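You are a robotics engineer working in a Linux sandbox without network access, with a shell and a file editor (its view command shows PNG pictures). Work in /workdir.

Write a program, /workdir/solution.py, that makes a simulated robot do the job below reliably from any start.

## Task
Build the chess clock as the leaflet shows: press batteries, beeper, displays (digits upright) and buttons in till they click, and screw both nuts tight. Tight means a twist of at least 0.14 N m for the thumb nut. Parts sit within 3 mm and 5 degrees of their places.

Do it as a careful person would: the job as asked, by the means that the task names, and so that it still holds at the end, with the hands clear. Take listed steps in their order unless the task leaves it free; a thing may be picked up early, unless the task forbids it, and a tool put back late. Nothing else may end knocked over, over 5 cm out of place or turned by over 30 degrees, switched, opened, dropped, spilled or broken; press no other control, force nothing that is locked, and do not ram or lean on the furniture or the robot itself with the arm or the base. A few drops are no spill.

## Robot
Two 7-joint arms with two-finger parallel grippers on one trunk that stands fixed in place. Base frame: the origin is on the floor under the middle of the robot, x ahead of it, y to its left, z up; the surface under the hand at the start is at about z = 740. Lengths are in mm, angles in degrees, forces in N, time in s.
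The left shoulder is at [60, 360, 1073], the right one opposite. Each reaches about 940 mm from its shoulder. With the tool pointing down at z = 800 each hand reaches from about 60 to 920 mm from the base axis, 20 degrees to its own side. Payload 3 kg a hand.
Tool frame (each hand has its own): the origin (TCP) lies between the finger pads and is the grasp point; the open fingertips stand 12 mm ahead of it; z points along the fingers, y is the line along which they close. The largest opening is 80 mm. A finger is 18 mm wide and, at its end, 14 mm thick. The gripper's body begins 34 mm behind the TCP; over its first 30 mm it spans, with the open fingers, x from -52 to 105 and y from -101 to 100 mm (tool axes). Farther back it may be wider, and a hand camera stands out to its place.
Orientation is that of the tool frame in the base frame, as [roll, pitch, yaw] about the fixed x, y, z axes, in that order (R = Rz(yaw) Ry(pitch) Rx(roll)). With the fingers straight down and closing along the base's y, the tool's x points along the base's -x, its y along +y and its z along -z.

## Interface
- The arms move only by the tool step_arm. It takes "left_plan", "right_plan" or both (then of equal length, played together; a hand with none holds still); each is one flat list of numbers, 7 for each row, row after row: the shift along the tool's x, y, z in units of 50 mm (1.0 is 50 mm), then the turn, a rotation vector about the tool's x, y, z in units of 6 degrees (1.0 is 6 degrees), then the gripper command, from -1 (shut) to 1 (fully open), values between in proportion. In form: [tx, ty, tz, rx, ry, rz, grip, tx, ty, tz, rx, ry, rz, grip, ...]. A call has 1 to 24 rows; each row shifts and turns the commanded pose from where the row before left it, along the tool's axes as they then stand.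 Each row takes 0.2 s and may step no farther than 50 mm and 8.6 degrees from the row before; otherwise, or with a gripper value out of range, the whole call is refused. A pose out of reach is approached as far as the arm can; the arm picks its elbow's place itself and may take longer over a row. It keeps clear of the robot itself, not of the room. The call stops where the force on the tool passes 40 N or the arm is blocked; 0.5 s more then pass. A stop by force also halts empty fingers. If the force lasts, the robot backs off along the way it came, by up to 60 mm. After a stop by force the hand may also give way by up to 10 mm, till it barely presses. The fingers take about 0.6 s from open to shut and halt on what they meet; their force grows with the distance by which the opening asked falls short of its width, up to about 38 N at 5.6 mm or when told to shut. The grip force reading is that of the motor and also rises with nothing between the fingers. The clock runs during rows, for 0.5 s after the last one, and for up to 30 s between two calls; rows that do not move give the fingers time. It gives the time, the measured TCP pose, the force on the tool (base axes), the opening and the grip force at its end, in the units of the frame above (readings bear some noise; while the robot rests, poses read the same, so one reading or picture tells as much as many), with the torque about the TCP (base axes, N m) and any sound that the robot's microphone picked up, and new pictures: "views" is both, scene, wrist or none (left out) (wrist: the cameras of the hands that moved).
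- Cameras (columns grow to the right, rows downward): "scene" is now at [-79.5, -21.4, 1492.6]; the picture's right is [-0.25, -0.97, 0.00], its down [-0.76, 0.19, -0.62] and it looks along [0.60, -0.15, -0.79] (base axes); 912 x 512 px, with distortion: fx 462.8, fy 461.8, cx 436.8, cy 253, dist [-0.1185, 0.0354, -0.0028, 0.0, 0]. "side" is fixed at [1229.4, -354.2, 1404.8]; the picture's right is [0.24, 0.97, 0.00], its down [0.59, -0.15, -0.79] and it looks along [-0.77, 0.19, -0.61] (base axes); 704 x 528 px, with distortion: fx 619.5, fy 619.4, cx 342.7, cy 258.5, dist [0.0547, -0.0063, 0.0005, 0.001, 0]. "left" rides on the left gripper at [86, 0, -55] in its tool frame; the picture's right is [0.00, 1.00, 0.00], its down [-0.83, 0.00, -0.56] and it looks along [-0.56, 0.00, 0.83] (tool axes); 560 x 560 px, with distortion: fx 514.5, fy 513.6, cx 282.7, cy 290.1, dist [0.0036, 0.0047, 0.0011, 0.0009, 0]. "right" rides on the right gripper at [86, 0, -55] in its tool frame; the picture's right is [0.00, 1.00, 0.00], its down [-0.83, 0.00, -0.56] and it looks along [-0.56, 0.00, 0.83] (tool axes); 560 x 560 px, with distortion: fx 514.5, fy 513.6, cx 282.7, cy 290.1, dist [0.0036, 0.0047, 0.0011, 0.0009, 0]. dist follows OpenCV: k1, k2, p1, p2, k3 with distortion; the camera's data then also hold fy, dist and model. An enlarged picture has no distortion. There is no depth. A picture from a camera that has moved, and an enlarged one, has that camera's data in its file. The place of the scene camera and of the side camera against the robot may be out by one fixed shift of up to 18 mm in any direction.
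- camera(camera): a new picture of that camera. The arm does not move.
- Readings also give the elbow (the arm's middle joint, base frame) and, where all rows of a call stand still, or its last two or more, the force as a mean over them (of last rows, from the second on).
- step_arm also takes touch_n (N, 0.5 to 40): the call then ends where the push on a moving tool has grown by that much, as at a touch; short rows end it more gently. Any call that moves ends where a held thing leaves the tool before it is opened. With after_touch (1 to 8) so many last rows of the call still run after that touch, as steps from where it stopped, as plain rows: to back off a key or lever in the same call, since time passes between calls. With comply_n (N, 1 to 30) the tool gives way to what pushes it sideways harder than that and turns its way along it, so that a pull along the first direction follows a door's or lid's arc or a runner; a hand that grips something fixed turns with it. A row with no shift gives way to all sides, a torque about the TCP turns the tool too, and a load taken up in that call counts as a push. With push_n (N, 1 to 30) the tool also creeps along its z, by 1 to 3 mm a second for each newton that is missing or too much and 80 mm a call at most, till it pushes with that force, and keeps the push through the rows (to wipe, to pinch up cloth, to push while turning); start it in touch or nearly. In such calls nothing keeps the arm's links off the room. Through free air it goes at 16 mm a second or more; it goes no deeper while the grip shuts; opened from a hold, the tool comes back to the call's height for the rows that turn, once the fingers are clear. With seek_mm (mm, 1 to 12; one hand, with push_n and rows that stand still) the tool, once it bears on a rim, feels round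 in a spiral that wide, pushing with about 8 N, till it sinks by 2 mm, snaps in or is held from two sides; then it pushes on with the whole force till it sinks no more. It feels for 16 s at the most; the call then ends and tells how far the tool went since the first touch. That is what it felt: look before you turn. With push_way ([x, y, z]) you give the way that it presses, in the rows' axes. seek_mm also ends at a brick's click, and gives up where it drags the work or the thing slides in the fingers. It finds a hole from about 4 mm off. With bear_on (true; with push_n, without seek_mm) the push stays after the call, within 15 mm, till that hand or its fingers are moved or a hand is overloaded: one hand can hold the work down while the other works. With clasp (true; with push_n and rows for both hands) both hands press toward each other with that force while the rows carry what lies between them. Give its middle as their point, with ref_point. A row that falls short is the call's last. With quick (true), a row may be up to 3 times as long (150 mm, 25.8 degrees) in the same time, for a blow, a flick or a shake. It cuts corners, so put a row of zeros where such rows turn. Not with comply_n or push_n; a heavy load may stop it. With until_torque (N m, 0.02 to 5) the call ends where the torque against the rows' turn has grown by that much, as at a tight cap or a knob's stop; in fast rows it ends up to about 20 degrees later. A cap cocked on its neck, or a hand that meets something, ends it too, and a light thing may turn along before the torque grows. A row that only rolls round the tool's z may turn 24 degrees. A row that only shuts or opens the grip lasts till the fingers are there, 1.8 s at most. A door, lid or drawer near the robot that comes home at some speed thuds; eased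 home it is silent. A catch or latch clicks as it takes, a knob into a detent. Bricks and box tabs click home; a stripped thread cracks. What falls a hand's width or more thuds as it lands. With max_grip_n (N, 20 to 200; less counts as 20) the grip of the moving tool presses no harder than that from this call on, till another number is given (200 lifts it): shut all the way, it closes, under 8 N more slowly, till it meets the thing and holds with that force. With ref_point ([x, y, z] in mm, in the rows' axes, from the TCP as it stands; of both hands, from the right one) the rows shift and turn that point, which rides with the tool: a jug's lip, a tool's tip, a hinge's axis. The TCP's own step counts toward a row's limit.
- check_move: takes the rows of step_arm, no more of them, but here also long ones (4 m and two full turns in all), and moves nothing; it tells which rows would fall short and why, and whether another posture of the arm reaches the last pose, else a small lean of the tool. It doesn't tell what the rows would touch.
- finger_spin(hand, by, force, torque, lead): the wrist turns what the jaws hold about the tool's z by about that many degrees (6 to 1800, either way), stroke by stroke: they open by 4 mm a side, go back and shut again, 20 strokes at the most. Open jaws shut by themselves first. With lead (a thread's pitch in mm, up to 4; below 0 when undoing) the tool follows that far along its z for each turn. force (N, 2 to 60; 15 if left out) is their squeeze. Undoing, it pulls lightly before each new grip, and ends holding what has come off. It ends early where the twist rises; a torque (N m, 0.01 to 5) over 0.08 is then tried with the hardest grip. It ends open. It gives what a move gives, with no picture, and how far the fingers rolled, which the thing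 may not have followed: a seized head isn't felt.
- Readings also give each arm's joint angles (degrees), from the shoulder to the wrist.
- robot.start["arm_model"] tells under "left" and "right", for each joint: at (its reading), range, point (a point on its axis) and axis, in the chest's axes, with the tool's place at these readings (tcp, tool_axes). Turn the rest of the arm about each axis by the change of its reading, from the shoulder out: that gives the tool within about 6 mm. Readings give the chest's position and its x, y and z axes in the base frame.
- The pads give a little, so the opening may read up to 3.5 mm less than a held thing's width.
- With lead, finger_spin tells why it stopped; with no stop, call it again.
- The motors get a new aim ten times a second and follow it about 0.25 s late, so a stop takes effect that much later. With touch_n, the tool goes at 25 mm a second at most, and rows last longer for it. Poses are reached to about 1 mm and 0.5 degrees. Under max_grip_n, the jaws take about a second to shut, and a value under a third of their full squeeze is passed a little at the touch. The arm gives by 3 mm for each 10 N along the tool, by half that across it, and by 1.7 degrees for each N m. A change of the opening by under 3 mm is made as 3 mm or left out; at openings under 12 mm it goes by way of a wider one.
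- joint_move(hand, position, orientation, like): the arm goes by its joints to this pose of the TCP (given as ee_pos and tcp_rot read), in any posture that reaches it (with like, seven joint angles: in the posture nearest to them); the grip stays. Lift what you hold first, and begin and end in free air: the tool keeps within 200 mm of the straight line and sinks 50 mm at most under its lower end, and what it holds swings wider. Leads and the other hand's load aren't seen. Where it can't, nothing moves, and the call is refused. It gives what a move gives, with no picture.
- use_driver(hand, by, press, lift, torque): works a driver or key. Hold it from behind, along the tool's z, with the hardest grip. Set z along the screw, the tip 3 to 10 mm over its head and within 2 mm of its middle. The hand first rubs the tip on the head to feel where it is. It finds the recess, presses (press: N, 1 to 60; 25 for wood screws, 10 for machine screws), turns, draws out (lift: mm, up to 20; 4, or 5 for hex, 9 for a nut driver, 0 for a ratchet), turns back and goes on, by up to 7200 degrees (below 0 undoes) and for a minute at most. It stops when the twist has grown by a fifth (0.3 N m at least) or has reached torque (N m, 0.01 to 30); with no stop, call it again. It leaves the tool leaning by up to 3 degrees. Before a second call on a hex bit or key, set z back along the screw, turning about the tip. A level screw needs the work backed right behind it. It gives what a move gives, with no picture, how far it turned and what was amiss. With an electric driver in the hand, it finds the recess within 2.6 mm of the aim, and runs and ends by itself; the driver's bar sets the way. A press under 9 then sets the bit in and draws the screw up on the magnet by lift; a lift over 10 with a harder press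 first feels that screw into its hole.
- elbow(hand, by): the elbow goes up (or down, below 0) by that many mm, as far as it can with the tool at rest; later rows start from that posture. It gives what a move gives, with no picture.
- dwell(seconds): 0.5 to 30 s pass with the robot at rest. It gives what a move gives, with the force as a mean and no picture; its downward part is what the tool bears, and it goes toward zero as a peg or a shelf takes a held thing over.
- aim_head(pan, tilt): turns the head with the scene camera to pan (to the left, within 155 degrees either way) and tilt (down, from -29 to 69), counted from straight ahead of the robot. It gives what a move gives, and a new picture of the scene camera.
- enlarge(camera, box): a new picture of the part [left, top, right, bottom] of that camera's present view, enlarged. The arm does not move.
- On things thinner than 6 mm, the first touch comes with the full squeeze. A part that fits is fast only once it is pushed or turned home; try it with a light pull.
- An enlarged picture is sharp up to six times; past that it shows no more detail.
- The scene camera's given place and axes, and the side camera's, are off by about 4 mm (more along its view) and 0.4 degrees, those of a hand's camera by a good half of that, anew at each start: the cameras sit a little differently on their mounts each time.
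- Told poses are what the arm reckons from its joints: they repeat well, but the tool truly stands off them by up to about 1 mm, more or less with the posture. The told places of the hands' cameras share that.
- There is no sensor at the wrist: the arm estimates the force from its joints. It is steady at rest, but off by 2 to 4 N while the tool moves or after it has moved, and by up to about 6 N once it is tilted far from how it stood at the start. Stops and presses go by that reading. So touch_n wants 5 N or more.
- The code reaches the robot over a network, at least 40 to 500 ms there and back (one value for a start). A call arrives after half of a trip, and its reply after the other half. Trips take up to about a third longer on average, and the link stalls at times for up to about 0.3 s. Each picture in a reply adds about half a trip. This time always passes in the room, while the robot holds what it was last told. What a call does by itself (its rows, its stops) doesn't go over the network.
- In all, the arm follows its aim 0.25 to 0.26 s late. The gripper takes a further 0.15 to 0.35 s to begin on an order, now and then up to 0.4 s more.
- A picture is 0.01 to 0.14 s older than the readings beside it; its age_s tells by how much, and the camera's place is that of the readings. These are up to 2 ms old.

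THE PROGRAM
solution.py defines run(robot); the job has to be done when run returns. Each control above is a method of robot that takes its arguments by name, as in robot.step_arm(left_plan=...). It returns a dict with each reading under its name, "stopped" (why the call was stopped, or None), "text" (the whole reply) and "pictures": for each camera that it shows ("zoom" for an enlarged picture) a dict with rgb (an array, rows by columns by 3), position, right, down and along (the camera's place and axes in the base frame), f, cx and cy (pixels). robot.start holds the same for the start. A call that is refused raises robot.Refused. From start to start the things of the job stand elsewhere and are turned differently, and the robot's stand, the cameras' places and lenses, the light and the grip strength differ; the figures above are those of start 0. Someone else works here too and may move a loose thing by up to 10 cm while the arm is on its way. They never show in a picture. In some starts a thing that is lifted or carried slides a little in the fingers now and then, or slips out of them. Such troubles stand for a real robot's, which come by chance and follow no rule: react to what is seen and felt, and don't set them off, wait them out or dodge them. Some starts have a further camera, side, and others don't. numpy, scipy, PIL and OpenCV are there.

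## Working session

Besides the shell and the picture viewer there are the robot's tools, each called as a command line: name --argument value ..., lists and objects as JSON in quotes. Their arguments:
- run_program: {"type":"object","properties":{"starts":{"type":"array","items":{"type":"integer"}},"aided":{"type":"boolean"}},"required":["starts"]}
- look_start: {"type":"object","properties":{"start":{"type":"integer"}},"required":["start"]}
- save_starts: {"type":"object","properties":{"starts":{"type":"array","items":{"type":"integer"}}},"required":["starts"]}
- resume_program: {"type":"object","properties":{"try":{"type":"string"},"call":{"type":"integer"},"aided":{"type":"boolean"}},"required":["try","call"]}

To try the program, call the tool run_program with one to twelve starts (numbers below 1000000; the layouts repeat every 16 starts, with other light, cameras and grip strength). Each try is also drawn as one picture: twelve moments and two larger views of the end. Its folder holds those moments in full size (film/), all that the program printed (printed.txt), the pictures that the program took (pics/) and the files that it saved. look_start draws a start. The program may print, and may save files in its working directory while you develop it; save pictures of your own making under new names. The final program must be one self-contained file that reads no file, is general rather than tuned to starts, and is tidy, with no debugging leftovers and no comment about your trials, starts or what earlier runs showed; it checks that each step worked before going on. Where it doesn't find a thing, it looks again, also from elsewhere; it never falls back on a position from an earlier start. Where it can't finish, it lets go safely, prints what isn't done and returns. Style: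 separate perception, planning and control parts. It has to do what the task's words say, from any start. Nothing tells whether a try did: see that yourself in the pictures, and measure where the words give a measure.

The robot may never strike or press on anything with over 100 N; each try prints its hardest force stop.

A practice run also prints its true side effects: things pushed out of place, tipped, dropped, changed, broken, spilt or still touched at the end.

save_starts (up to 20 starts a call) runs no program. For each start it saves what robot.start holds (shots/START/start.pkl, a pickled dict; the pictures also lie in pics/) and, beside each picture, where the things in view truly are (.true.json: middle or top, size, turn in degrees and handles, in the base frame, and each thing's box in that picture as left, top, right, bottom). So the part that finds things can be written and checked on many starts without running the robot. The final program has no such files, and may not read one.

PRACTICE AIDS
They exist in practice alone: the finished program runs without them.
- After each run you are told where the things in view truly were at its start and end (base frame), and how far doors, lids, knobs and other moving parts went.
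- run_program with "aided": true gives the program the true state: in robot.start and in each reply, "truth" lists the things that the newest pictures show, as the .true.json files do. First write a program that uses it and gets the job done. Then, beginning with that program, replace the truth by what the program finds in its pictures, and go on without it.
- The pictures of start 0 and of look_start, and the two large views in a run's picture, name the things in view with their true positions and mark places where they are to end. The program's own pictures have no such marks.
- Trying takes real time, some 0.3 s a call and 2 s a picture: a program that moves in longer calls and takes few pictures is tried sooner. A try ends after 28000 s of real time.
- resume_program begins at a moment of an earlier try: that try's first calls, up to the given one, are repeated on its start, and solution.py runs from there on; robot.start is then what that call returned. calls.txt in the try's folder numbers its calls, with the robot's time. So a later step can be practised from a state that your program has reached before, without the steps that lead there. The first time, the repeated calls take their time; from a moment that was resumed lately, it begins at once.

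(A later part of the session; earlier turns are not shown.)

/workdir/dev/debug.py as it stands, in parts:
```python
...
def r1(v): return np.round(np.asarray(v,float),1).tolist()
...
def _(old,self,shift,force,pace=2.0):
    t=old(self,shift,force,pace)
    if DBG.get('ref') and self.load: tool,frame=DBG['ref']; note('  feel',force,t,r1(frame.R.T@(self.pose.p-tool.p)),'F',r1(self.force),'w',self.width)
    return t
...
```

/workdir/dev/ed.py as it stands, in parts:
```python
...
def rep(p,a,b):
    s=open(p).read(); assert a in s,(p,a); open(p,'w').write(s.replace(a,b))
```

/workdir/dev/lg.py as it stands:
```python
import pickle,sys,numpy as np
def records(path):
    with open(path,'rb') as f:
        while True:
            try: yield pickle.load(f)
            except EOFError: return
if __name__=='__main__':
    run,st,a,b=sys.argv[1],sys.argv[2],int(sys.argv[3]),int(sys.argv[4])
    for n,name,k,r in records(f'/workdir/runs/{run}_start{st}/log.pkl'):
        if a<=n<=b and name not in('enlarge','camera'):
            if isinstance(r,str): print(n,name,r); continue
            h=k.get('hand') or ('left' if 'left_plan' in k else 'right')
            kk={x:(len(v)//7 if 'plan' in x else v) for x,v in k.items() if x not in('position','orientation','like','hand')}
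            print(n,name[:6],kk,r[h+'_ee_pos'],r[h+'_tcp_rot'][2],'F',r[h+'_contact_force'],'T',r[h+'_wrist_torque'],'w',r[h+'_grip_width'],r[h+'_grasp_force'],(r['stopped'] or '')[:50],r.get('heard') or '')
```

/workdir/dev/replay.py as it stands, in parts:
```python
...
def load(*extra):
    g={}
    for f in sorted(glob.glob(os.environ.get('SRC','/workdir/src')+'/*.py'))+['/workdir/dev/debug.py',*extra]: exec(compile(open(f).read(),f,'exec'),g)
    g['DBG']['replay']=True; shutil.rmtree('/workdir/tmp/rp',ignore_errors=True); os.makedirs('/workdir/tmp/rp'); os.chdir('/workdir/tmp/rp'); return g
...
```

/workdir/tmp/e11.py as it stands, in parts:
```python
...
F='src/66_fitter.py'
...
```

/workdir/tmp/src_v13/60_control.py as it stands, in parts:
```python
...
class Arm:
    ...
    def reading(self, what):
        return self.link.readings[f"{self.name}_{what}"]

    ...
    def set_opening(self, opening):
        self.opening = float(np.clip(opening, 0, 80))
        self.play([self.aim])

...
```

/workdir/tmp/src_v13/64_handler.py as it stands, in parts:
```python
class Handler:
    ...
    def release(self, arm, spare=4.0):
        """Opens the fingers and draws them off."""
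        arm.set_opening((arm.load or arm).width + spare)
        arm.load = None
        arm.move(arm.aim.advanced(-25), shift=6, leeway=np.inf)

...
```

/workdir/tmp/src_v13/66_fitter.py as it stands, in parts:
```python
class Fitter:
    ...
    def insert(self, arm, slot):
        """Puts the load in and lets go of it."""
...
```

```bash
cd /workdir/runs/059_start2041 && ls film; python ../../dev/m.py 400 1600 pics/151_zoom.png pics/161_zoom.png pics/162_right.png pics/164_zoom.png pics/165_right.png film/*06*.png pics/218_scene.png; cat ../../src/60_control.py | sed -n 1,160p
```

```text
00_0s.png
01_48s.png
02_99s.png
03_137s.png
04_175s.png
05_220s.png
06_273s.png
07_349s.png
08_423s.png
09_535s.png
10_632s.png
11_720s.png
# ======================================================================================
# Control: the arms and their cameras
# ======================================================================================


class Setback(Exception):
    """A step did not work out; it may be tried again."""


class Refusal(Setback):
    """The robot has refused a call, and nothing has moved."""


class Link:
    """Calls the robot and keeps its newest readings."""

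    def __init__(self, robot):
        self.robot = robot
        self.readings = dict(robot.start)
        self.clicks = 0                     # how many have been heard

    def call(self, name, **arguments):
        try:
            reply = getattr(self.robot, name)(**arguments)
        except self.robot.Refused as refusal:
            raise Refusal(f"{name} was refused: {refusal}") from None
        self.readings.update(reply)
        self.clicks += any(sound in str(reply.get("heard")) for sound in ("snap", "click"))
        return reply


class Arm:
    """One arm with its gripper and its camera."""

    ROW_SHIFT, ROW_TURN, CALL_ROWS = 45.0, 8.0, 24
    CAMERA = Pose([86, 0, -55], turn([0, -34.22, 0]) @ turn([0, 0, 90]))      # in the tool frame, as built

    def __init__(self, link, name):
        self.link, self.name = link, name
        start = link.readings
        chest = Pose(start["chest position"], np.array(start["chest axes"], float).T)
        self.kinematics = Kinematics(start["arm_model"][name], chest)
        self.side = 1.0 if name == "left" else -1.0
        self.drift = np.zeros(3)            # from the told TCP to the one that goes with the camera's told place
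        self.aim = self.pose                # the commanded pose, from which rows are counted
        self.opening = min(self.width, 80.0)
        self.lens = View(start["pictures"][name])
        self.correction, self.calibrated, self.palette = Pose(), False, None
        self.load = None

    def reading(self, what):
        return self.link.readings[f"{self.name}_{what}"]

    @property
    def pose(self):
        rot = Rotation.from_euler("xyz", self.reading("tcp_rot"), degrees=True).as_matrix()
        return Pose(self.reading("ee_pos") + self.drift, rot)

    @property
    def joints(self):
        return np.array(self.reading("joint angles"), float)

    @property
    def width(self):
        return float(self.reading("grip_width"))

    @property
    def force(self):
        return np.array(self.reading("contact_force"), float)

    @property
    def lag(self):
        """How far the tool is from its aim, in mm and degrees together."""
        return float(np.linalg.norm(self.aim.offset_from(self.pose)))

    @property
    def mount(self):
        """The camera's pose in the tool frame."""
        return self.CAMERA @ self.correction

    def command(self, name, aim, **arguments):
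        """A call that is to take the tool to the aim; returns why it was stopped, if it was."""
        stopped = self.link.call(name, **arguments)["stopped"] or ""
        self.aim = self.pose if stopped or aim is None else aim
        if "left the tool" in stopped:
            self.load = None
        return stopped

    def expect(self, stopped, reason=None):
        """Any stop is a setback, but for one with that reason; tells whether there was one."""
        if stopped and not (reason and reason in stopped):
            raise Setback(f"the {self.name} arm was stopped: {stopped}")
        return bool(stopped)

    def play(self, poses, **options):
        """Sends one row for each pose; returns why they were stopped, if they were."""
        for first in range(0, len(poses), self.CALL_ROWS):
            part, plan = poses[first:first + self.CALL_ROWS], []
            for last, pose in zip([self.aim, *part], part):
                step = last.inverse() @ pose
                plan += [float(value) for value in (*step.p / 50, *turn_of(step.R) / 6, self.opening / 40 - 1)]
            stopped = self.command("step_arm", part[-1], **{f"{self.name}_plan": plan}, **options)
            if stopped:
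                return stopped
        return ""

    def rows_along(self, poses, shift=ROW_SHIFT):
        """Poses one row apart that lead from the present aim through the given ones."""
        return subdivided([self.aim, *poses], shift, self.ROW_TURN)[1:]

    def move(self, *poses, shift=ROW_SHIFT, leeway=7.0):
        """Straight moves through free air; the aim is then drawn towards where the tool is."""
        self.expect(self.play(self.rows_along(poses, shift)))
        lag = self.lag
        self.aim = self.aim.towards(self.pose, 0.6 if lag < 7 else 1.0)
        if lag > leeway:
            raise Setback(f"the {self.name} arm fell short of its aim")

    def glide(self, pose, way):
        """Comes to a pose slowly and along a direction, which leaves the least error in the joints."""
        self.move(pose.shifted(-12 * way), shift=15)
        self.move(pose.shifted(-5 * way), shift=1.2)
        self.move(pose, shift=1.0)

    def feel(self, shift, force, pace=2.0):
        """Moves by that shift, or till the push has grown by that force; tells whether it has."""
        start, way = self.aim, unit(shift)
        touched = self.expect(self.play(self.rows_along([start.shifted(shift)], pace), touch_n=force), "row's line")
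        if touched:
            self.aim = start.shifted(way * ((self.pose.p - start.p) @ way))
        return touched

    def height_over(self, pose):
        return float(self.pose.p[2] - pose.p[2])

    def swing(self, pose, joints):
        """A move by the joints into the given posture; where the robot finds no way for it, a straight one."""
        angles = Rotation.from_matrix(pose.R).as_euler("xyz", degrees=True)
        try:
            self.expect(self.command("joint_move", pose, hand=self.name, position=(pose.p - self.drift).tolist(),
                                     orientation=angles.tolist(), like=joints.tolist()))
        except Refusal:
            self.move(pose, shift=20)

    def set_opening(self, opening):
        self.opening = float(np.clip(opening, 0, 80))
        self.play([self.aim])

    def screens(self, pose):
        """What hides things from the hand camera."""
        held = [(self.load.kind.shape, pose @ self.load.pose)] if self.load else []
        return [(fingers_shape(round(self.width)), pose), *held]

    def preview(self, pose):
        """The hand camera's view, but for its picture, with the tool at that pose."""
        self.lens.camera, self.lens.screens = pose @ self.mount, self.screens(pose)
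        return self.lens

    def photograph(self, points=None, margin=0.0):
        """A picture of the hand camera, enlarged to the given points and margin (mm) round them."""
```

View /workdir/tmp/a.png

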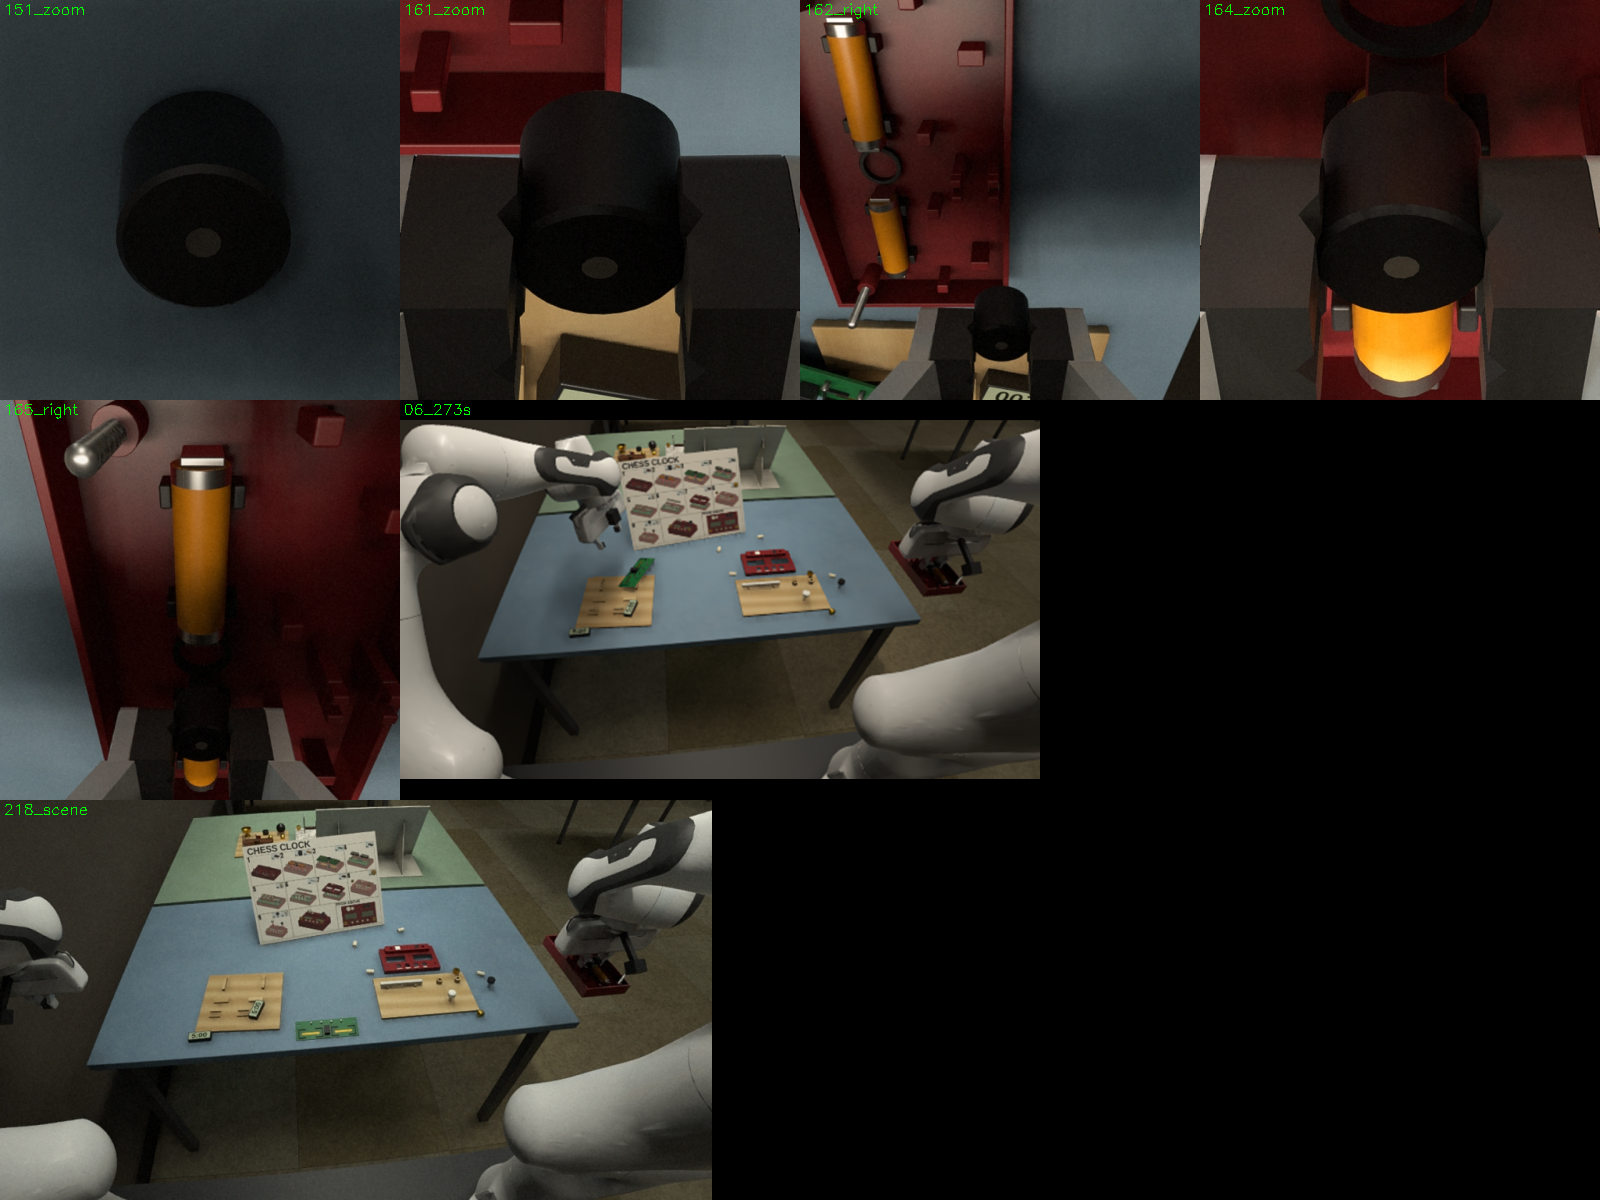

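```bash
cd /workdir && cat > solution.py <<'E'
def show(tag,r):
    print(tag,{k[6:]:r[k] for k in r if k.startswith('right_') and k[6:] in('ee_pos','tcp_rot','contact_force','grip_width','grasp_force','wrist_torque')},r.get('heard'),r.get('stopped'))
def run(robot):
    show('start',robot.start)
    r=robot.dwell(seconds=1); show('dwell',r)
    robot.camera(camera='right')
    r=robot.step_arm(right_plan=[0,0,-0.1,0,0,0,-0.5]*5,views='wrist'); show('lift',r)
    r=robot.dwell(seconds=1); show('dwell',r)
E
```

```text
(no output)
```

resume_program --try "059_start2041" --call 152

```text
start 2041: the program ran to its end; ended at 263 s after 4 calls; force stops 0; side effects: clock case is still touched; picture: runs/060_start2041/film.png
truly, at the start (base frame, mm): clock case middle [646.0, -56.0, 764.0], turned 89.0 degrees; circuit board middle [749.0, 128.0, 759.0], turned -23.0 degrees; rocker bar middle [642.0, -261.0, 760.0], turned -90.0 degrees; clock cover middle [750.0, -310.0, 754.0], turned -90.0 degrees; white plunger middle [569.0, -382.0, 766.0], turned -79.0 degrees; black plunger middle [615.0, -516.0, 758.0], turned 81.0 degrees; battery middle [496.0, 169.0, 747.0], turned 101.0 degrees; battery middle [755.0, -137.0, 747.0], turned 99.0 degrees; beeper middle [501.0, -44.0, 747.0], turned -109.0 degrees; clock display middle [519.0, 284.0, 747.0], turned -88.0 degrees; clock display middle [589.0, 141.0, 755.0], turned -18.0 degrees; push button middle [899.0, -318.0, 746.0], turned -73.0 degrees; push button middle [668.0, -510.0, 746.0], turned 61.0 degrees; push button middle [842.0, -156.0, 746.0], turned -16.0 degrees; push button middle [711.0, -184.0, 746.0], turned 79.0 degrees; thumb nut middle [516.0, -452.0, 750.0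], turned 103.0 degrees
truly, at the end (base frame, mm): clock case middle [646.0, -55.0, 789.0], turned 89.0 degrees; circuit board middle [749.0, 128.0, 759.0], turned -23.0 degrees; rocker bar middle [642.0, -261.0, 760.0], turned -90.0 degrees; clock cover middle [750.0, -310.0, 754.0], turned -90.0 degrees; white plunger middle [569.0, -382.0, 766.0], turned -79.0 degrees; black plunger middle [615.0, -516.0, 758.0], turned 81.0 degrees; battery middle [660.0, -95.0, 779.0], turned 89.0 degrees; battery middle [661.0, -15.0, 779.0], turned 89.0 degrees; beeper middle [660.0, -55.0, 778.0], turned -106.0 degrees; clock display middle [519.0, 284.0, 747.0], turned -88.0 degrees; clock display middle [589.0, 141.0, 755.0], turned -18.0 degrees; push button middle [899.0, -318.0, 746.0], turned -73.0 degrees; push button middle [668.0, -510.0, 746.0], turned 61.0 degrees; push button middle [842.0, -156.0, 746.0], turned -16.0 degrees; push button middle [711.0, -184.0, 746.0], turned 79.0 degrees; thumb nut middle [516.0, -452.0, 750.0], turned 103.0 degrees
start {'ee_pos': [660.3, -56.5, 760.8], 'tcp_rot': [-180.0, 0.1, -90.6], 'contact_force': [1.1, -1.6, -3.9], 'wrist_torque': [-0.01, 0.06, 0.24], 'grip_width': 20.0, 'grasp_force': 38.2} None None
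dwell {'ee_pos': [660.3, -56.0, 760.8], 'tcp_rot': [-180.0, 0.1, -90.6], 'contact_force': [-0.9, 0.1, -3.7], 'wrist_torque': [-0.12, 0.02, 0.16], 'grip_width': 20.0, 'grasp_force': 38.8} None None
lift {'ee_pos': [660.4, -56.3, 785.2], 'tcp_rot': [-179.9, 0.1, -90.6], 'contact_force': [0.8, 0.0, -6.9], 'wrist_torque': [-0.07, 0.04, -0.07], 'grip_width': 20.0, 'grasp_force': 38.4} None None
dwell {'ee_pos': [660.5, -56.3, 785.1], 'tcp_rot': [-179.9, 0.1, -90.6], 'contact_force': [0.5, 0.0, -7.1], 'wrist_torque': [-0.08, 0.03, -0.06], 'grip_width': 20.0, 'grasp_force': 38.0} None None
```

```bash
cd /workdir && cat > solution.py <<'E'
def show(tag,r):
    print(tag,{k[6:]:r[k] for k in r if k.startswith('right_') and k[6:] in('ee_pos','contact_force','grip_width','grasp_force','wrist_torque')},r.get('heard'),r.get('stopped'))
def run(robot):
    show('start',robot.start)
    robot.camera(camera='right')
    for g in (-0.5,-0.5,-0.45,-0.4,-0.3):
        r=robot.step_arm(right_plan=[0,0,0,0,0,0,g],views='wrist'); show(f'open{g}',r)
    print(r['text'][:1500])
E
python - <<'E'
import sys; sys.path.insert(0,'/workdir/dev')
from lg import records
import glob
for d in sorted(glob.glob('/workdir/runs/057_start*'))[:12]:
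    R=list(records(d+'/log.pkl')); out=[]
    for i,(n,name,k,r) in enumerate(R):
        if isinstance(r,dict) and name=='step_arm' and r.get('heard') and 'touch_n' in k:
            h='left' if 'left_plan' in k else 'right'
            q=R[i+1][3]
            if isinstance(q,dict) and h+'_grip_width' in q: out.append(f"{r[h+'_grip_width']}>{q[h+'_grip_width']}/{q[h+'_grasp_force']}")
    print(d[-8:],' '.join(out))
E
```

```text
start158 13.1>18.2/0.1 13.3>18.4/0.1 15.0>20.0/0.2 23.2>28.3/0.2 23.0>27.8/0.0 12.0>17.0/0.0 11.7>16.8/0.0 11.5>16.6/0.1 11.5>17.5/0.0
start159 13.1>17.9/0.0 12.9>18.9/0.1 14.7>19.8/0.1 22.8>27.8/0.0 22.8>27.8/0.0 11.3>17.2/0.1 11.0>17.0/0.0 11.7>16.8/0.0 11.0>17.0/0.1
start160 12.9>18.1/0.0 12.9>18.1/0.1 14.8>20.0/0.2 22.9>27.8/0.0 22.9>27.8/0.0 11.5>17.4/0.1 11.5>16.6/0.0 11.5>17.4/0.0 11.5>16.6/0.1
start161 12.9>18.1/0.1 12.9>18.1/0.1 14.1>20.4/0.1 22.9>27.8/0.0 22.9>27.8/0.1 11.5>17.4/0.1 11.1>17.0/0.2 11.5>17.4/0.0 11.5>16.6/0.1
start162 13.2>18.2/0.1 12.8>18.8/0.0 14.4>20.4/0.2 23.0>28.0/0.1 22.6>27.6/0.0 11.0>17.2/0.2 11.2>17.2/0.1 11.2>17.2/0.0 11.0>17.2/0.1
start163 12.9>18.2/0.1 13.2>18.2/0.0 14.9>19.8/0.0 23.1>28.1/0.0 22.8>27.7/0.1 11.2>17.2/0.0 11.9>16.8/0.1 11.2>17.2/0.1 11.2>17.2/0.1
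start164 13.2>18.1/0.1 13.2>18.1/0.0 14.9>19.7/0.1 23.0>27.8/0.1 23.0>27.8/0.0 11.3>17.3/0.1 11.3>17.3/0.1 11.3>17.3/0.0 11.6>16.7/0.1
start165 12.9>18.9/0.0 13.0>18.1/0.1 14.6>20.4/0.1 23.0>28.0/0.2 22.5>27.6/0.1 11.1>17.1/0.1 10.9>16.9/0.0 11.1>17.1/0.0 11.5>17.5/0.1
start166 13.2>18.0/0.0 13.2>18.2/0.0 14.4>19.6/0.0 23.2>28.0/0.0 22.8>27.8/0.1 11.2>17.2/0.2 11.2>17.2/0.0 11.2>17.2/0.1 11.6>16.6/0.0
start167 13.2>18.2/0.1 13.2>18.2/0.1 14.3>20.4/0.0 0.0>0.0/33.2 23.0>28.0/0.2 11.5>16.5/0.1 11.5>16.5/0.0 11.5>17.4/0.0 11.5>17.4/0.1
start168 13.3>18.4/0.0 13.3>18.4/0.0 14.3>20.4/0.1 22.8>27.9/0.0 22.8>27.9/0.1 11.2>17.3/0.2 11.6>16.7/0.1 11.9>16.7/0.0 11.2>17.3/0.2
start169 13.0>17.9/0.0 13.0>19.0/0.0 14.4>20.3/0.0 22.7>27.7/0.1 0.0>0.0/34.7 11.5>17.4/0.1 11.0>17.1/0.1 11.0>17.1/0.0 10.9>17.0/0.1
```

resume_program --try "059_start2041" --call 151

```text
start 2041: the program ran to its end; ended at 263 s after 6 calls; force stops 0; side effects: none; picture: runs/061_start2041/film.png
truly, at the start (base frame, mm): clock case middle [646.0, -56.0, 764.0], turned 89.0 degrees; circuit board middle [749.0, 128.0, 759.0], turned -23.0 degrees; rocker bar middle [642.0, -261.0, 760.0], turned -90.0 degrees; clock cover middle [750.0, -310.0, 754.0], turned -90.0 degrees; white plunger middle [569.0, -382.0, 766.0], turned -79.0 degrees; black plunger middle [615.0, -516.0, 758.0], turned 81.0 degrees; battery middle [496.0, 169.0, 747.0], turned 101.0 degrees; battery middle [755.0, -137.0, 747.0], turned 99.0 degrees; beeper middle [501.0, -44.0, 747.0], turned -109.0 degrees; clock display middle [519.0, 284.0, 747.0], turned -88.0 degrees; clock display middle [589.0, 141.0, 755.0], turned -18.0 degrees; push button middle [899.0, -318.0, 746.0], turned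 -73.0 degrees; push button middle [668.0, -510.0, 746.0], turned 61.0 degrees; push button middle [842.0, -156.0, 746.0], turned -16.0 degrees; push button middle [711.0, -184.0, 746.0], turned 79.0 degrees; thumb nut middle [516.0, -452.0, 750.0], turned 103.0 degrees
truly, at the end (base frame, mm): clock case middle [646.0, -56.0, 764.0], turned 89.0 degrees; circuit board middle [749.0, 128.0, 759.0], turned -23.0 degrees; rocker bar middle [642.0, -261.0, 760.0], turned -90.0 degrees; clock cover middle [750.0, -310.0, 754.0], turned -90.0 degrees; white plunger middle [569.0, -382.0, 766.0], turned -79.0 degrees; black plunger middle [615.0, -516.0, 758.0], turned 81.0 degrees; battery middle [660.0, -96.0, 755.0], turned 89.0 degrees; battery middle [661.0, -16.0, 755.0], turned 89.0 degrees; beeper middle [660.0, -56.0, 753.0], turned -106.0 degrees; clock display middle [519.0, 284.0, 747.0], turned -88.0 degrees; clock display middle [589.0, 141.0, 755.0], turned -18.0 degrees; push button middle [899.0, -318.0, 746.0], turned -73.0 degrees; push button middle [668.0, -510.0, 746.0], turned 61.0 degrees; push button middle [842.0, -156.0, 746.0], turned -16.0 degrees; push button middle [711.0, -184.0, 746.0], turned 79.0 degrees; thumb nut middle [516.0, -452.0, 750.0], turned 103.0 degrees
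start {'ee_pos': [660.5, -55.7, 762.3], 'contact_force': [-0.4, 0.3, 0.5], 'wrist_torque': [-0.11, -0.01, 0.13], 'grip_width': 14.9, 'grasp_force': 38.5} snap stopped in row 18 (right hand): the force on the tool changed by as much as was asked; the commanded pose now lies on the row's line, as far along as the tool got
open-0.5 {'ee_pos': [660.5, -55.7, 762.3], 'contact_force': [1.3, 1.1, -1.9], 'wrist_torque': [-0.19, 0.05, 0.1], 'grip_width': 19.7, 'grasp_force': 0.0} None None
open-0.5 {'ee_pos': [660.5, -55.7, 762.3], 'contact_force': [1.6, 1.2, -2.1], 'wrist_torque': [-0.18, 0.09, 0.1], 'grip_width': 19.7, 'grasp_force': 0.0} None None
open-0.45 {'ee_pos': [660.5, -55.7, 762.3], 'contact_force': [1.4, 1.3, -2.0], 'wrist_torque': [-0.19, 0.07, 0.09], 'grip_width': 22.7, 'grasp_force': 0.0} None None
open-0.4 {'ee_pos': [660.5, -55.7, 762.3], 'contact_force': [1.4, 1.4, -2.0], 'wrist_torque': [-0.2, 0.07, 0.1], 'grip_width': 22.7, 'grasp_force': 0.0} None None
open-0.3 {'ee_pos': [660.5, -55.7, 762.3], 'contact_force': [1.4, 1.2, -2.2], 'wrist_torque': [-0.19, 0.08, 0.09], 'grip_width': 27.8, 'grasp_force': 0.1} None None
time_s: 262.5
left_ee_pos: [428.8, 498.6, 1001.7]
left_tcp_rot: [179.7, 0.1, -179.9]
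left_contact_force: [0.3, -0.4, 1.8]
left_mean force: [0.26, -0.5, 1.87]
left_wrist_torque: [0.01, 0.05, -0.01]
left_grip_width: 18.1
left_grasp_force: 0.1
left_joint angles: [-9.9, -21.9, -10.8, 152.3, -5.7, 49.2, -16.1]
left_elbow: [14.9, 368.0, 1395.9]
right_ee_pos: [660.5, -55.7, 762.3]
right_tcp_rot: [-179.9, 0.2, -90.6]
right_contact_force: [1.4, 1.2, -2.2]
right_mean force: [1.37, 1.27, -2.09]
right_wrist_torque: [-0.19, 0.08, 0.09]
right_grip_width: 27.8
right_grasp_force: 0.1
right_joint angles: [19.5, 47.7, 8.0, 95.7, -9.6, 37.1, -56.8]
right_elbow: [327.9, -253.0, 1224.9]
right joints allow a turn about the tool's z of: [210.0, -170.0]
chest position: [0.2, 0.1, 1073.0]
chest axes: [[1.0, 0.0, 0.0], [0.0, 1.0, 0.0], [0.0, 0.0, 1.0]]
head pan, tilt: [-6.0, 46.9]
```

```bash
cd /workdir && cat > solution.py <<'E'
def show(tag,r):
    print(tag,r['time_s'],{k[6:]:r[k] for k in r if k.startswith('right_') and k[6:] in('ee_pos','contact_force','grip_width','grasp_force')},r.get('heard'),r.get('stopped'))
def run(robot):
    show('start',robot.start)
    for g in (-0.5,-0.5,-0.4,-0.3):
        r=robot.step_arm(right_plan=[0,0,0,0,0,0,g]); show(f'open{g}',r)
E
sed -n 1,45p src/52_grasps.py; sed -n 8,28p src/25_parts.py; sed -n 84,96p src/25_parts.py; sed -n 148,156p runs/059_start2041/calls.txt
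```

```text
class Grasp:
    """The tool's pose in a part's frame, the part's width between the pads, and a cost."""

    def __init__(self, pose, width, cost=0.0):
        self.pose, self.width, self.cost = pose, width, cost


def pinches(site, inward, across, width, depths, cost=0.0):
    """Grasps that close along across, with the fingertips at each depth inward of the site."""
    grasps = []
    for (rank, depth), lean, sign in itertools.product(enumerate(depths), (0, -12, 12, -24, 24), (1, -1)):
        axes = np.c_[np.cross(sign * across, inward), sign * across, inward] @ turn([0, lean, 0])
        reach = (depth - 9 * abs(np.sin(np.radians(lean)))) / np.cos(np.radians(lean))
        if reach > 2:
            pose = Pose(site, axes).advanced(reach - FINGERTIP)
            grasps.append(Grasp(pose, width, cost + 1.5 * rank + abs(lean) / 6))
    return grasps


def from_above(x, y, z, across, width, depths, cost=0.0):
    return pinches([x, y, z], -Z_AXIS, across, width, depths, cost)


def from_end(z, inward, width, depths):
    """Along a round part's axis."""
    return [grasp for angle in range(0, 180, 15)
            for grasp in pinches([0, 0, z], inward * Z_AXIS, level(angle), width, depths)]


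def from_side(z, width, depths, cost=0.0):
    """On the flanks of a round part that lies with its x down."""
    return pinches([0, 0, z], X_AXIS, Y_AXIS, width, depths, cost)


def slantwise(sites, width):
    """On the flanks of a round part, from any slant: for one that has fallen into a tight corner."""
    return [grasp for z, roll in itertools.product(sites, (0, -12, 12, -24, 24))
            for grasp in pinches([0, 0, z], level(roll), level(roll + 90), width, [4, 7, 2.2], 30 + abs(roll) / 6)]


def by_ends(z, length, depths):
    """On the two ends of a round part that lies with its x down."""
    return [grasp for y in (0, -2, 2, -4, 4)
            for grasp in pinches([0, y, z], X_AXIS, Z_AXIS, length, depths, 2 + abs(y) / 2)]

    shape.ring(0, -14, 10.15, 10)
    shape.ring(0, -14, 8.2, 10)
    for side in (-1, 1):
        shape.box(0, side * 48.5, 170, 3, 0, 26)
        shape.box(side * 83.5, 0, 3, 100, 0, 26)
        shape.lathe(side * 73, -32, [(5, 6), (5, 23)], [1])
        shape.lathe(side * 73, -32, [(2.5, 23), (2.5, 47.5), (1.5, 49)], [], "any")
        shape.block(side * 54, 34, 5.8, 9.6, 6, 24)
        shape.box(0, 34 + side * 8.1, 11.8, 4.3, 6, 27.8)
        for x in (20, 73):
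            shape.block(side * x, 12, 5.7, 5.7, 6, 23)
        for x in (13.6, 66.4):
            shape.block(side * x, -14, 1.75, 10, 6, 19.9, "any")
        for x in (23, 57):
            shape.box(side * x, -14, 5.7, 20, 6, 7, "black")
            for y in (-23.2, -4.8):
                shape.block(side * x, y, 5.7, 2.8, 6, 15.6, "black")
        for y in (25.9, 42.1):
            shape.block(side * 4.2, y, 3.4, 4.3, 27.8, 34)
    return shape


def beeper_shape():
    shape = Shape("black", 1.0)
    shape.lathe(0, 0, [(7.4, 0), (8, 1), (8, 14.3), (7.4, 15)], [1, 2, 3])
    shape.spot(0, 0, 1.6, 15, "any")
    shape.marks = [(4 * level(angle) + 15.2 * Z_AXIS, 15.2 * Z_AXIS) for angle in range(0, 360, 90)]
    return shape


GROOVE_Z = 7.05


def button_shape():
148 247.4 s step_arm
149 249.5 s step_arm
150 252.5 s step_arm
151 256.7 s step_arm
152 258.1 s step_arm
153 259.6 s step_arm
154 263.5 s step_arm
155 264.5 s step_arm
156 269.2 s step_arm
```

resume_program --try "059_start2041" --call 151

```text
start 2041: the program ran to its end; ended at 262 s after 4 calls; force stops 0; side effects: none; picture: runs/062_start2041/film.png
truly, at the start (base frame, mm): clock case middle [646.0, -56.0, 764.0], turned 89.0 degrees; circuit board middle [749.0, 128.0, 759.0], turned -23.0 degrees; rocker bar middle [642.0, -261.0, 760.0], turned -90.0 degrees; clock cover middle [750.0, -310.0, 754.0], turned -90.0 degrees; white plunger middle [569.0, -382.0, 766.0], turned -79.0 degrees; black plunger middle [615.0, -516.0, 758.0], turned 81.0 degrees; battery middle [496.0, 169.0, 747.0], turned 101.0 degrees; battery middle [755.0, -137.0, 747.0], turned 99.0 degrees; beeper middle [501.0, -44.0, 747.0], turned -109.0 degrees; clock display middle [519.0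, 284.0, 747.0], turned -88.0 degrees; clock display middle [589.0, 141.0, 755.0], turned -18.0 degrees; push button middle [899.0, -318.0, 746.0], turned -73.0 degrees; push button middle [668.0, -510.0, 746.0], turned 61.0 degrees; push button middle [842.0, -156.0, 746.0], turned -16.0 degrees; push button middle [711.0, -184.0, 746.0], turned 79.0 degrees; thumb nut middle [516.0, -452.0, 750.0], turned 103.0 degrees
truly, at the end (base frame, mm): clock case middle [646.0, -55.0, 764.0], turned 89.0 degrees; circuit board middle [749.0, 128.0, 759.0], turned -23.0 degrees; rocker bar middle [642.0, -261.0, 760.0], turned -90.0 degrees; clock cover middle [750.0, -310.0, 754.0], turned -90.0 degrees; white plunger middle [569.0, -382.0, 766.0], turned -79.0 degrees; black plunger middle [615.0, -516.0, 758.0], turned 81.0 degrees; battery middle [660.0, -95.0, 755.0], turned 89.0 degrees; battery middle [661.0, -15.0, 755.0], turned 89.0 degrees; beeper middle [660.0, -55.0, 753.0], turned -106.0 degrees; clock display middle [519.0, 284.0, 747.0], turned -88.0 degrees; clock display middle [589.0, 141.0, 755.0], turned -18.0 degrees; push button middle [899.0, -318.0, 746.0], turned -73.0 degrees; push button middle [668.0, -510.0, 746.0], turned 61.0 degrees; push button middle [842.0, -156.0, 746.0], turned -16.0 degrees; push button middle [711.0, -184.0, 746.0], turned 79.0 degrees; thumb nut middle [516.0, -452.0, 750.0], turned 103.0 degrees
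start 256.7 {'ee_pos': [660.5, -55.7, 762.3], 'contact_force': [-0.4, 0.3, 0.5], 'grip_width': 14.9, 'grasp_force': 38.5} snap stopped in row 18 (right hand): the force on the tool changed by as much as was asked; the commanded pose now lies on the row's line, as far along as the tool got
open-0.5 258.1 {'ee_pos': [660.4, -56.3, 760.6], 'contact_force': [1.1, -1.6, -3.9], 'grip_width': 20.0, 'grasp_force': 38.6} None None
open-0.5 258.8 {'ee_pos': [660.2, -55.9, 760.8], 'contact_force': [0.4, -0.1, -4.3], 'grip_width': 20.0, 'grasp_force': 37.5} None None
open-0.4 260.5 {'ee_pos': [660.3, -55.9, 760.9], 'contact_force': [1.1, 1.1, -1.6], 'grip_width': 24.0, 'grasp_force': 0.0} None None
open-0.3 261.7 {'ee_pos': [660.3, -55.9, 760.8], 'contact_force': [1.0, 0.9, -1.7], 'grip_width': 28.1, 'grasp_force': 0.0} None None
```

```bash
cd /workdir && cp tmp/final_v13.py solution.py && cat > tmp/gf.py <<'E'
import sys; sys.path.insert(0,'/workdir/dev')
from lg import records
import glob,collections,numpy as np
tot=0; F=[]
for d in sorted(glob.glob('/workdir/runs/0[45]*_start*')):
    if not glob.glob(d+'/log.pkl'): continue
    try: R=list(records(d+'/log.pkl'))
    except Exception: continue
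    for i,(n,name,k,r) in enumerate(R):
        if name=='step_arm' and isinstance(r,dict):
            h='left' if 'left_plan' in k else 'right'; p=k[h+'_plan']; o=(p[-1]+1)*40
            if o>0.5 and h+'_grasp_force' in r:
                tot+=1; F.append(r[h+'_grasp_force'])
                if r[h+'_grasp_force']>2: print(d[-14:],n,'rows',len(p)//7,'ask %.1f'%o,'w',r[h+'_grip_width'],'F',r[h+'_grasp_force'],(r['stopped'] or '')[:50],r[h+'_ee_pos'][2])
print(tot,np.percentile(F,[50,99,99.9]))
E
python tmp/gf.py | tail -70; grep -n "release(\|set_opening(" src/*.py; sed -n 185,235p src/60_control.py
```

```text
s/049_start122 145 rows 1 ask 20.0 w 20.3 F 41.6  762.2
s/051_start146 747 rows 21 ask 27.0 w 0.0 F 23.8 stopped in row 10 (right hand): the held thing lef 788.6
44882 [0.1 0.2 0.3]
src/60_control.py:145:    def set_opening(self, opening):
src/64_handler.py:69:        arm.set_opening(0)
src/64_handler.py:72:            arm.set_opening(max(width, grasp.width) + 5)
src/64_handler.py:78:    def release(self, arm, spare=4.0):
src/64_handler.py:80:        arm.set_opening((arm.load or arm).width + spare)
src/64_handler.py:99:        self.release(giver, 8)
src/64_handler.py:127:        self.release(arm, 6)
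src/66_fitter.py:83:        self.handler.release(arm)
src/66_fitter.py:113:            arm.set_opening(0)
src/66_fitter.py:118:            self.handler.release(arm, 11)
src/70_job.py:98:            self.handler.release(arms[0], 8)


class Crew:
    """Both arms, moved so that they keep clear of each other and of what is on the table."""

    def __init__(self, link):
        self.link = link
        self.arms = [Arm(link, name) for name in ("left", "right")]
        self.world = World(self.arms)

    def planner(self, lenient=False):
        return Planner(self.world, self.arms, lenient)

    def travel(self, arm, goal, alone=True, leeway=7.0):
        """Takes the hand up, across and down to a pose; the other arm makes way first.

        A load is carried slowly, and swung into another posture only if the arm is in a strait.
        """
        if alone:
            self.park(self.planner().other(arm))
        joints = arm.kinematics.posture(goal)
        if joints is None:
            raise Setback(f"the {arm.name} arm cannot reach its goal")
        planner = self.planner()
        *way, above, goal = planner.route(arm, goal, joints)
        shift = 20 if arm.load else arm.ROW_SHIFT
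        arm.move(*way, shift=shift, leeway=np.inf)
        high = planner.overhead(arm, way[-1]).lifted(50)
        wanted = arm.kinematics.settle(high, joints)
        if wanted is not None and (arm.lag > 5 or np.abs(arm.joints - wanted).max() > (70 if arm.load else 30)):
            arm.aim = arm.pose
            arm.move(planner.overhead(arm, arm.pose).lifted(50), leeway=np.inf)
            arm.swing(high, wanted)
        arm.move(above, goal, shift=shift, leeway=leeway)

    def bring_over(self, point, opening, height, skew=0.0):
        """Brings a hand, fingers down, to a height over a point in the clock; returns its arm."""
        choice = self.planner().upright_at(point, opening, self.world.clock.pose.yaw + skew)
        if choice is None:
            raise Setback("neither hand can get at the clock")
        choice.arm.opening = opening
        self.travel(choice.arm, choice.pose.lifted(height))
        return choice.arm

    def park(self, *arms):
        for arm in arms:
            rest = Pose([430, arm.side * 550 - 50, TABLE_Z + 260], tool_axes(0))
            if np.linalg.norm(rest.offset_from(arm.pose)) > 10:
                self.travel(arm, rest, alone=False, leeway=50)
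```

```bash
cd /workdir && python - <<'E'
import sys; sys.path.insert(0,'dev')
from ed import *
rep('src/64_handler.py','''        """Opens the fingers and draws them off."""
        arm.set_opening((arm.load or arm).width + spare)
''','''        """Opens the fingers, wider if they still pinch something, and draws them off."""
        arm.set_opening((arm.load or arm).width + spare)
        for _ in range(3):
            if arm.pinching:
                arm.set_opening(arm.width + 4)
''')
rep('src/60_control.py','''    @property
    def force(self):
''','''    @property
    def pinching(self):
        """Whether the fingers squeeze something that keeps them from closing."""
        return self.reading("grasp_force") > 3 and self.width > self.opening - 1.5

    @property
    def force(self):
''')
E
grep -n "\.force\b" src/*.py; python dev/unused.py; awk 'length>120{print FILENAME": "FNR}' src/*.py; dev/mk.sh; cp solution.py tmp/final_v14.py; rm -rf tmp/src_v14; cp -r src tmp/src_v14; diff tmp/final_v13.py solution.py
```

```text
long calibrate 36
local strike left_open
local strike left_open
name left_open
name left_open
2134a2135,2139
>     def pinching(self):
>         """Whether the fingers squeeze something that keeps them from closing."""
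>         return self.reading("grasp_force") > 3 and self.width > self.opening - 1.5
> 
>     @property
2549c2554
<         """Opens the fingers and draws them off."""
---
>         """Opens the fingers, wider if they still pinch something, and draws them off."""
2550a2556,2558
>         for _ in range(3):
>             if arm.pinching:
>                 arm.set_opening(arm.width + 4)
```

```bash
cd /workdir && python - <<'E'
import sys; sys.path.insert(0,'dev')
from ed import *
rep('src/60_control.py','''    @property
    def force(self):
        return np.array(self.reading("contact_force"), float)

''','')
rep('dev/debug.py',"r1(self.force)","r1(self.reading('contact_force'))")
E
dev/mk.sh; python - <<'E'
import ast
t=ast.parse(open('/workdir/solution.py').read())
loads={n.attr for n in ast.walk(t) if isinstance(n,ast.Attribute) and isinstance(n.ctx,ast.Load)}
names={n.id for n in ast.walk(t) if isinstance(n,ast.Name) and isinstance(n.ctx,ast.Load)}
for c in [n for n in t.body if isinstance(n,ast.ClassDef)]:
    for f in c.body:
        if isinstance(f,ast.FunctionDef) and not f.name.startswith('__') and f.name not in loads: print('method',c.name,f.name)
for n in ast.walk(t):
    if isinstance(n,ast.Attribute) and isinstance(n.ctx,ast.Store) and n.attr not in loads: print('attr',n.attr,n.lineno)
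for f in t.body:
    if isinstance(f,(ast.FunctionDef,ast.ClassDef)) and f.name not in names: print('top',f.name)
E
cp solution.py tmp/final_v14.py; rm -rf tmp/src_v14; cp -r src tmp/src_v14; wc -l solution.py
```

```text
top run
2869 solution.py
```

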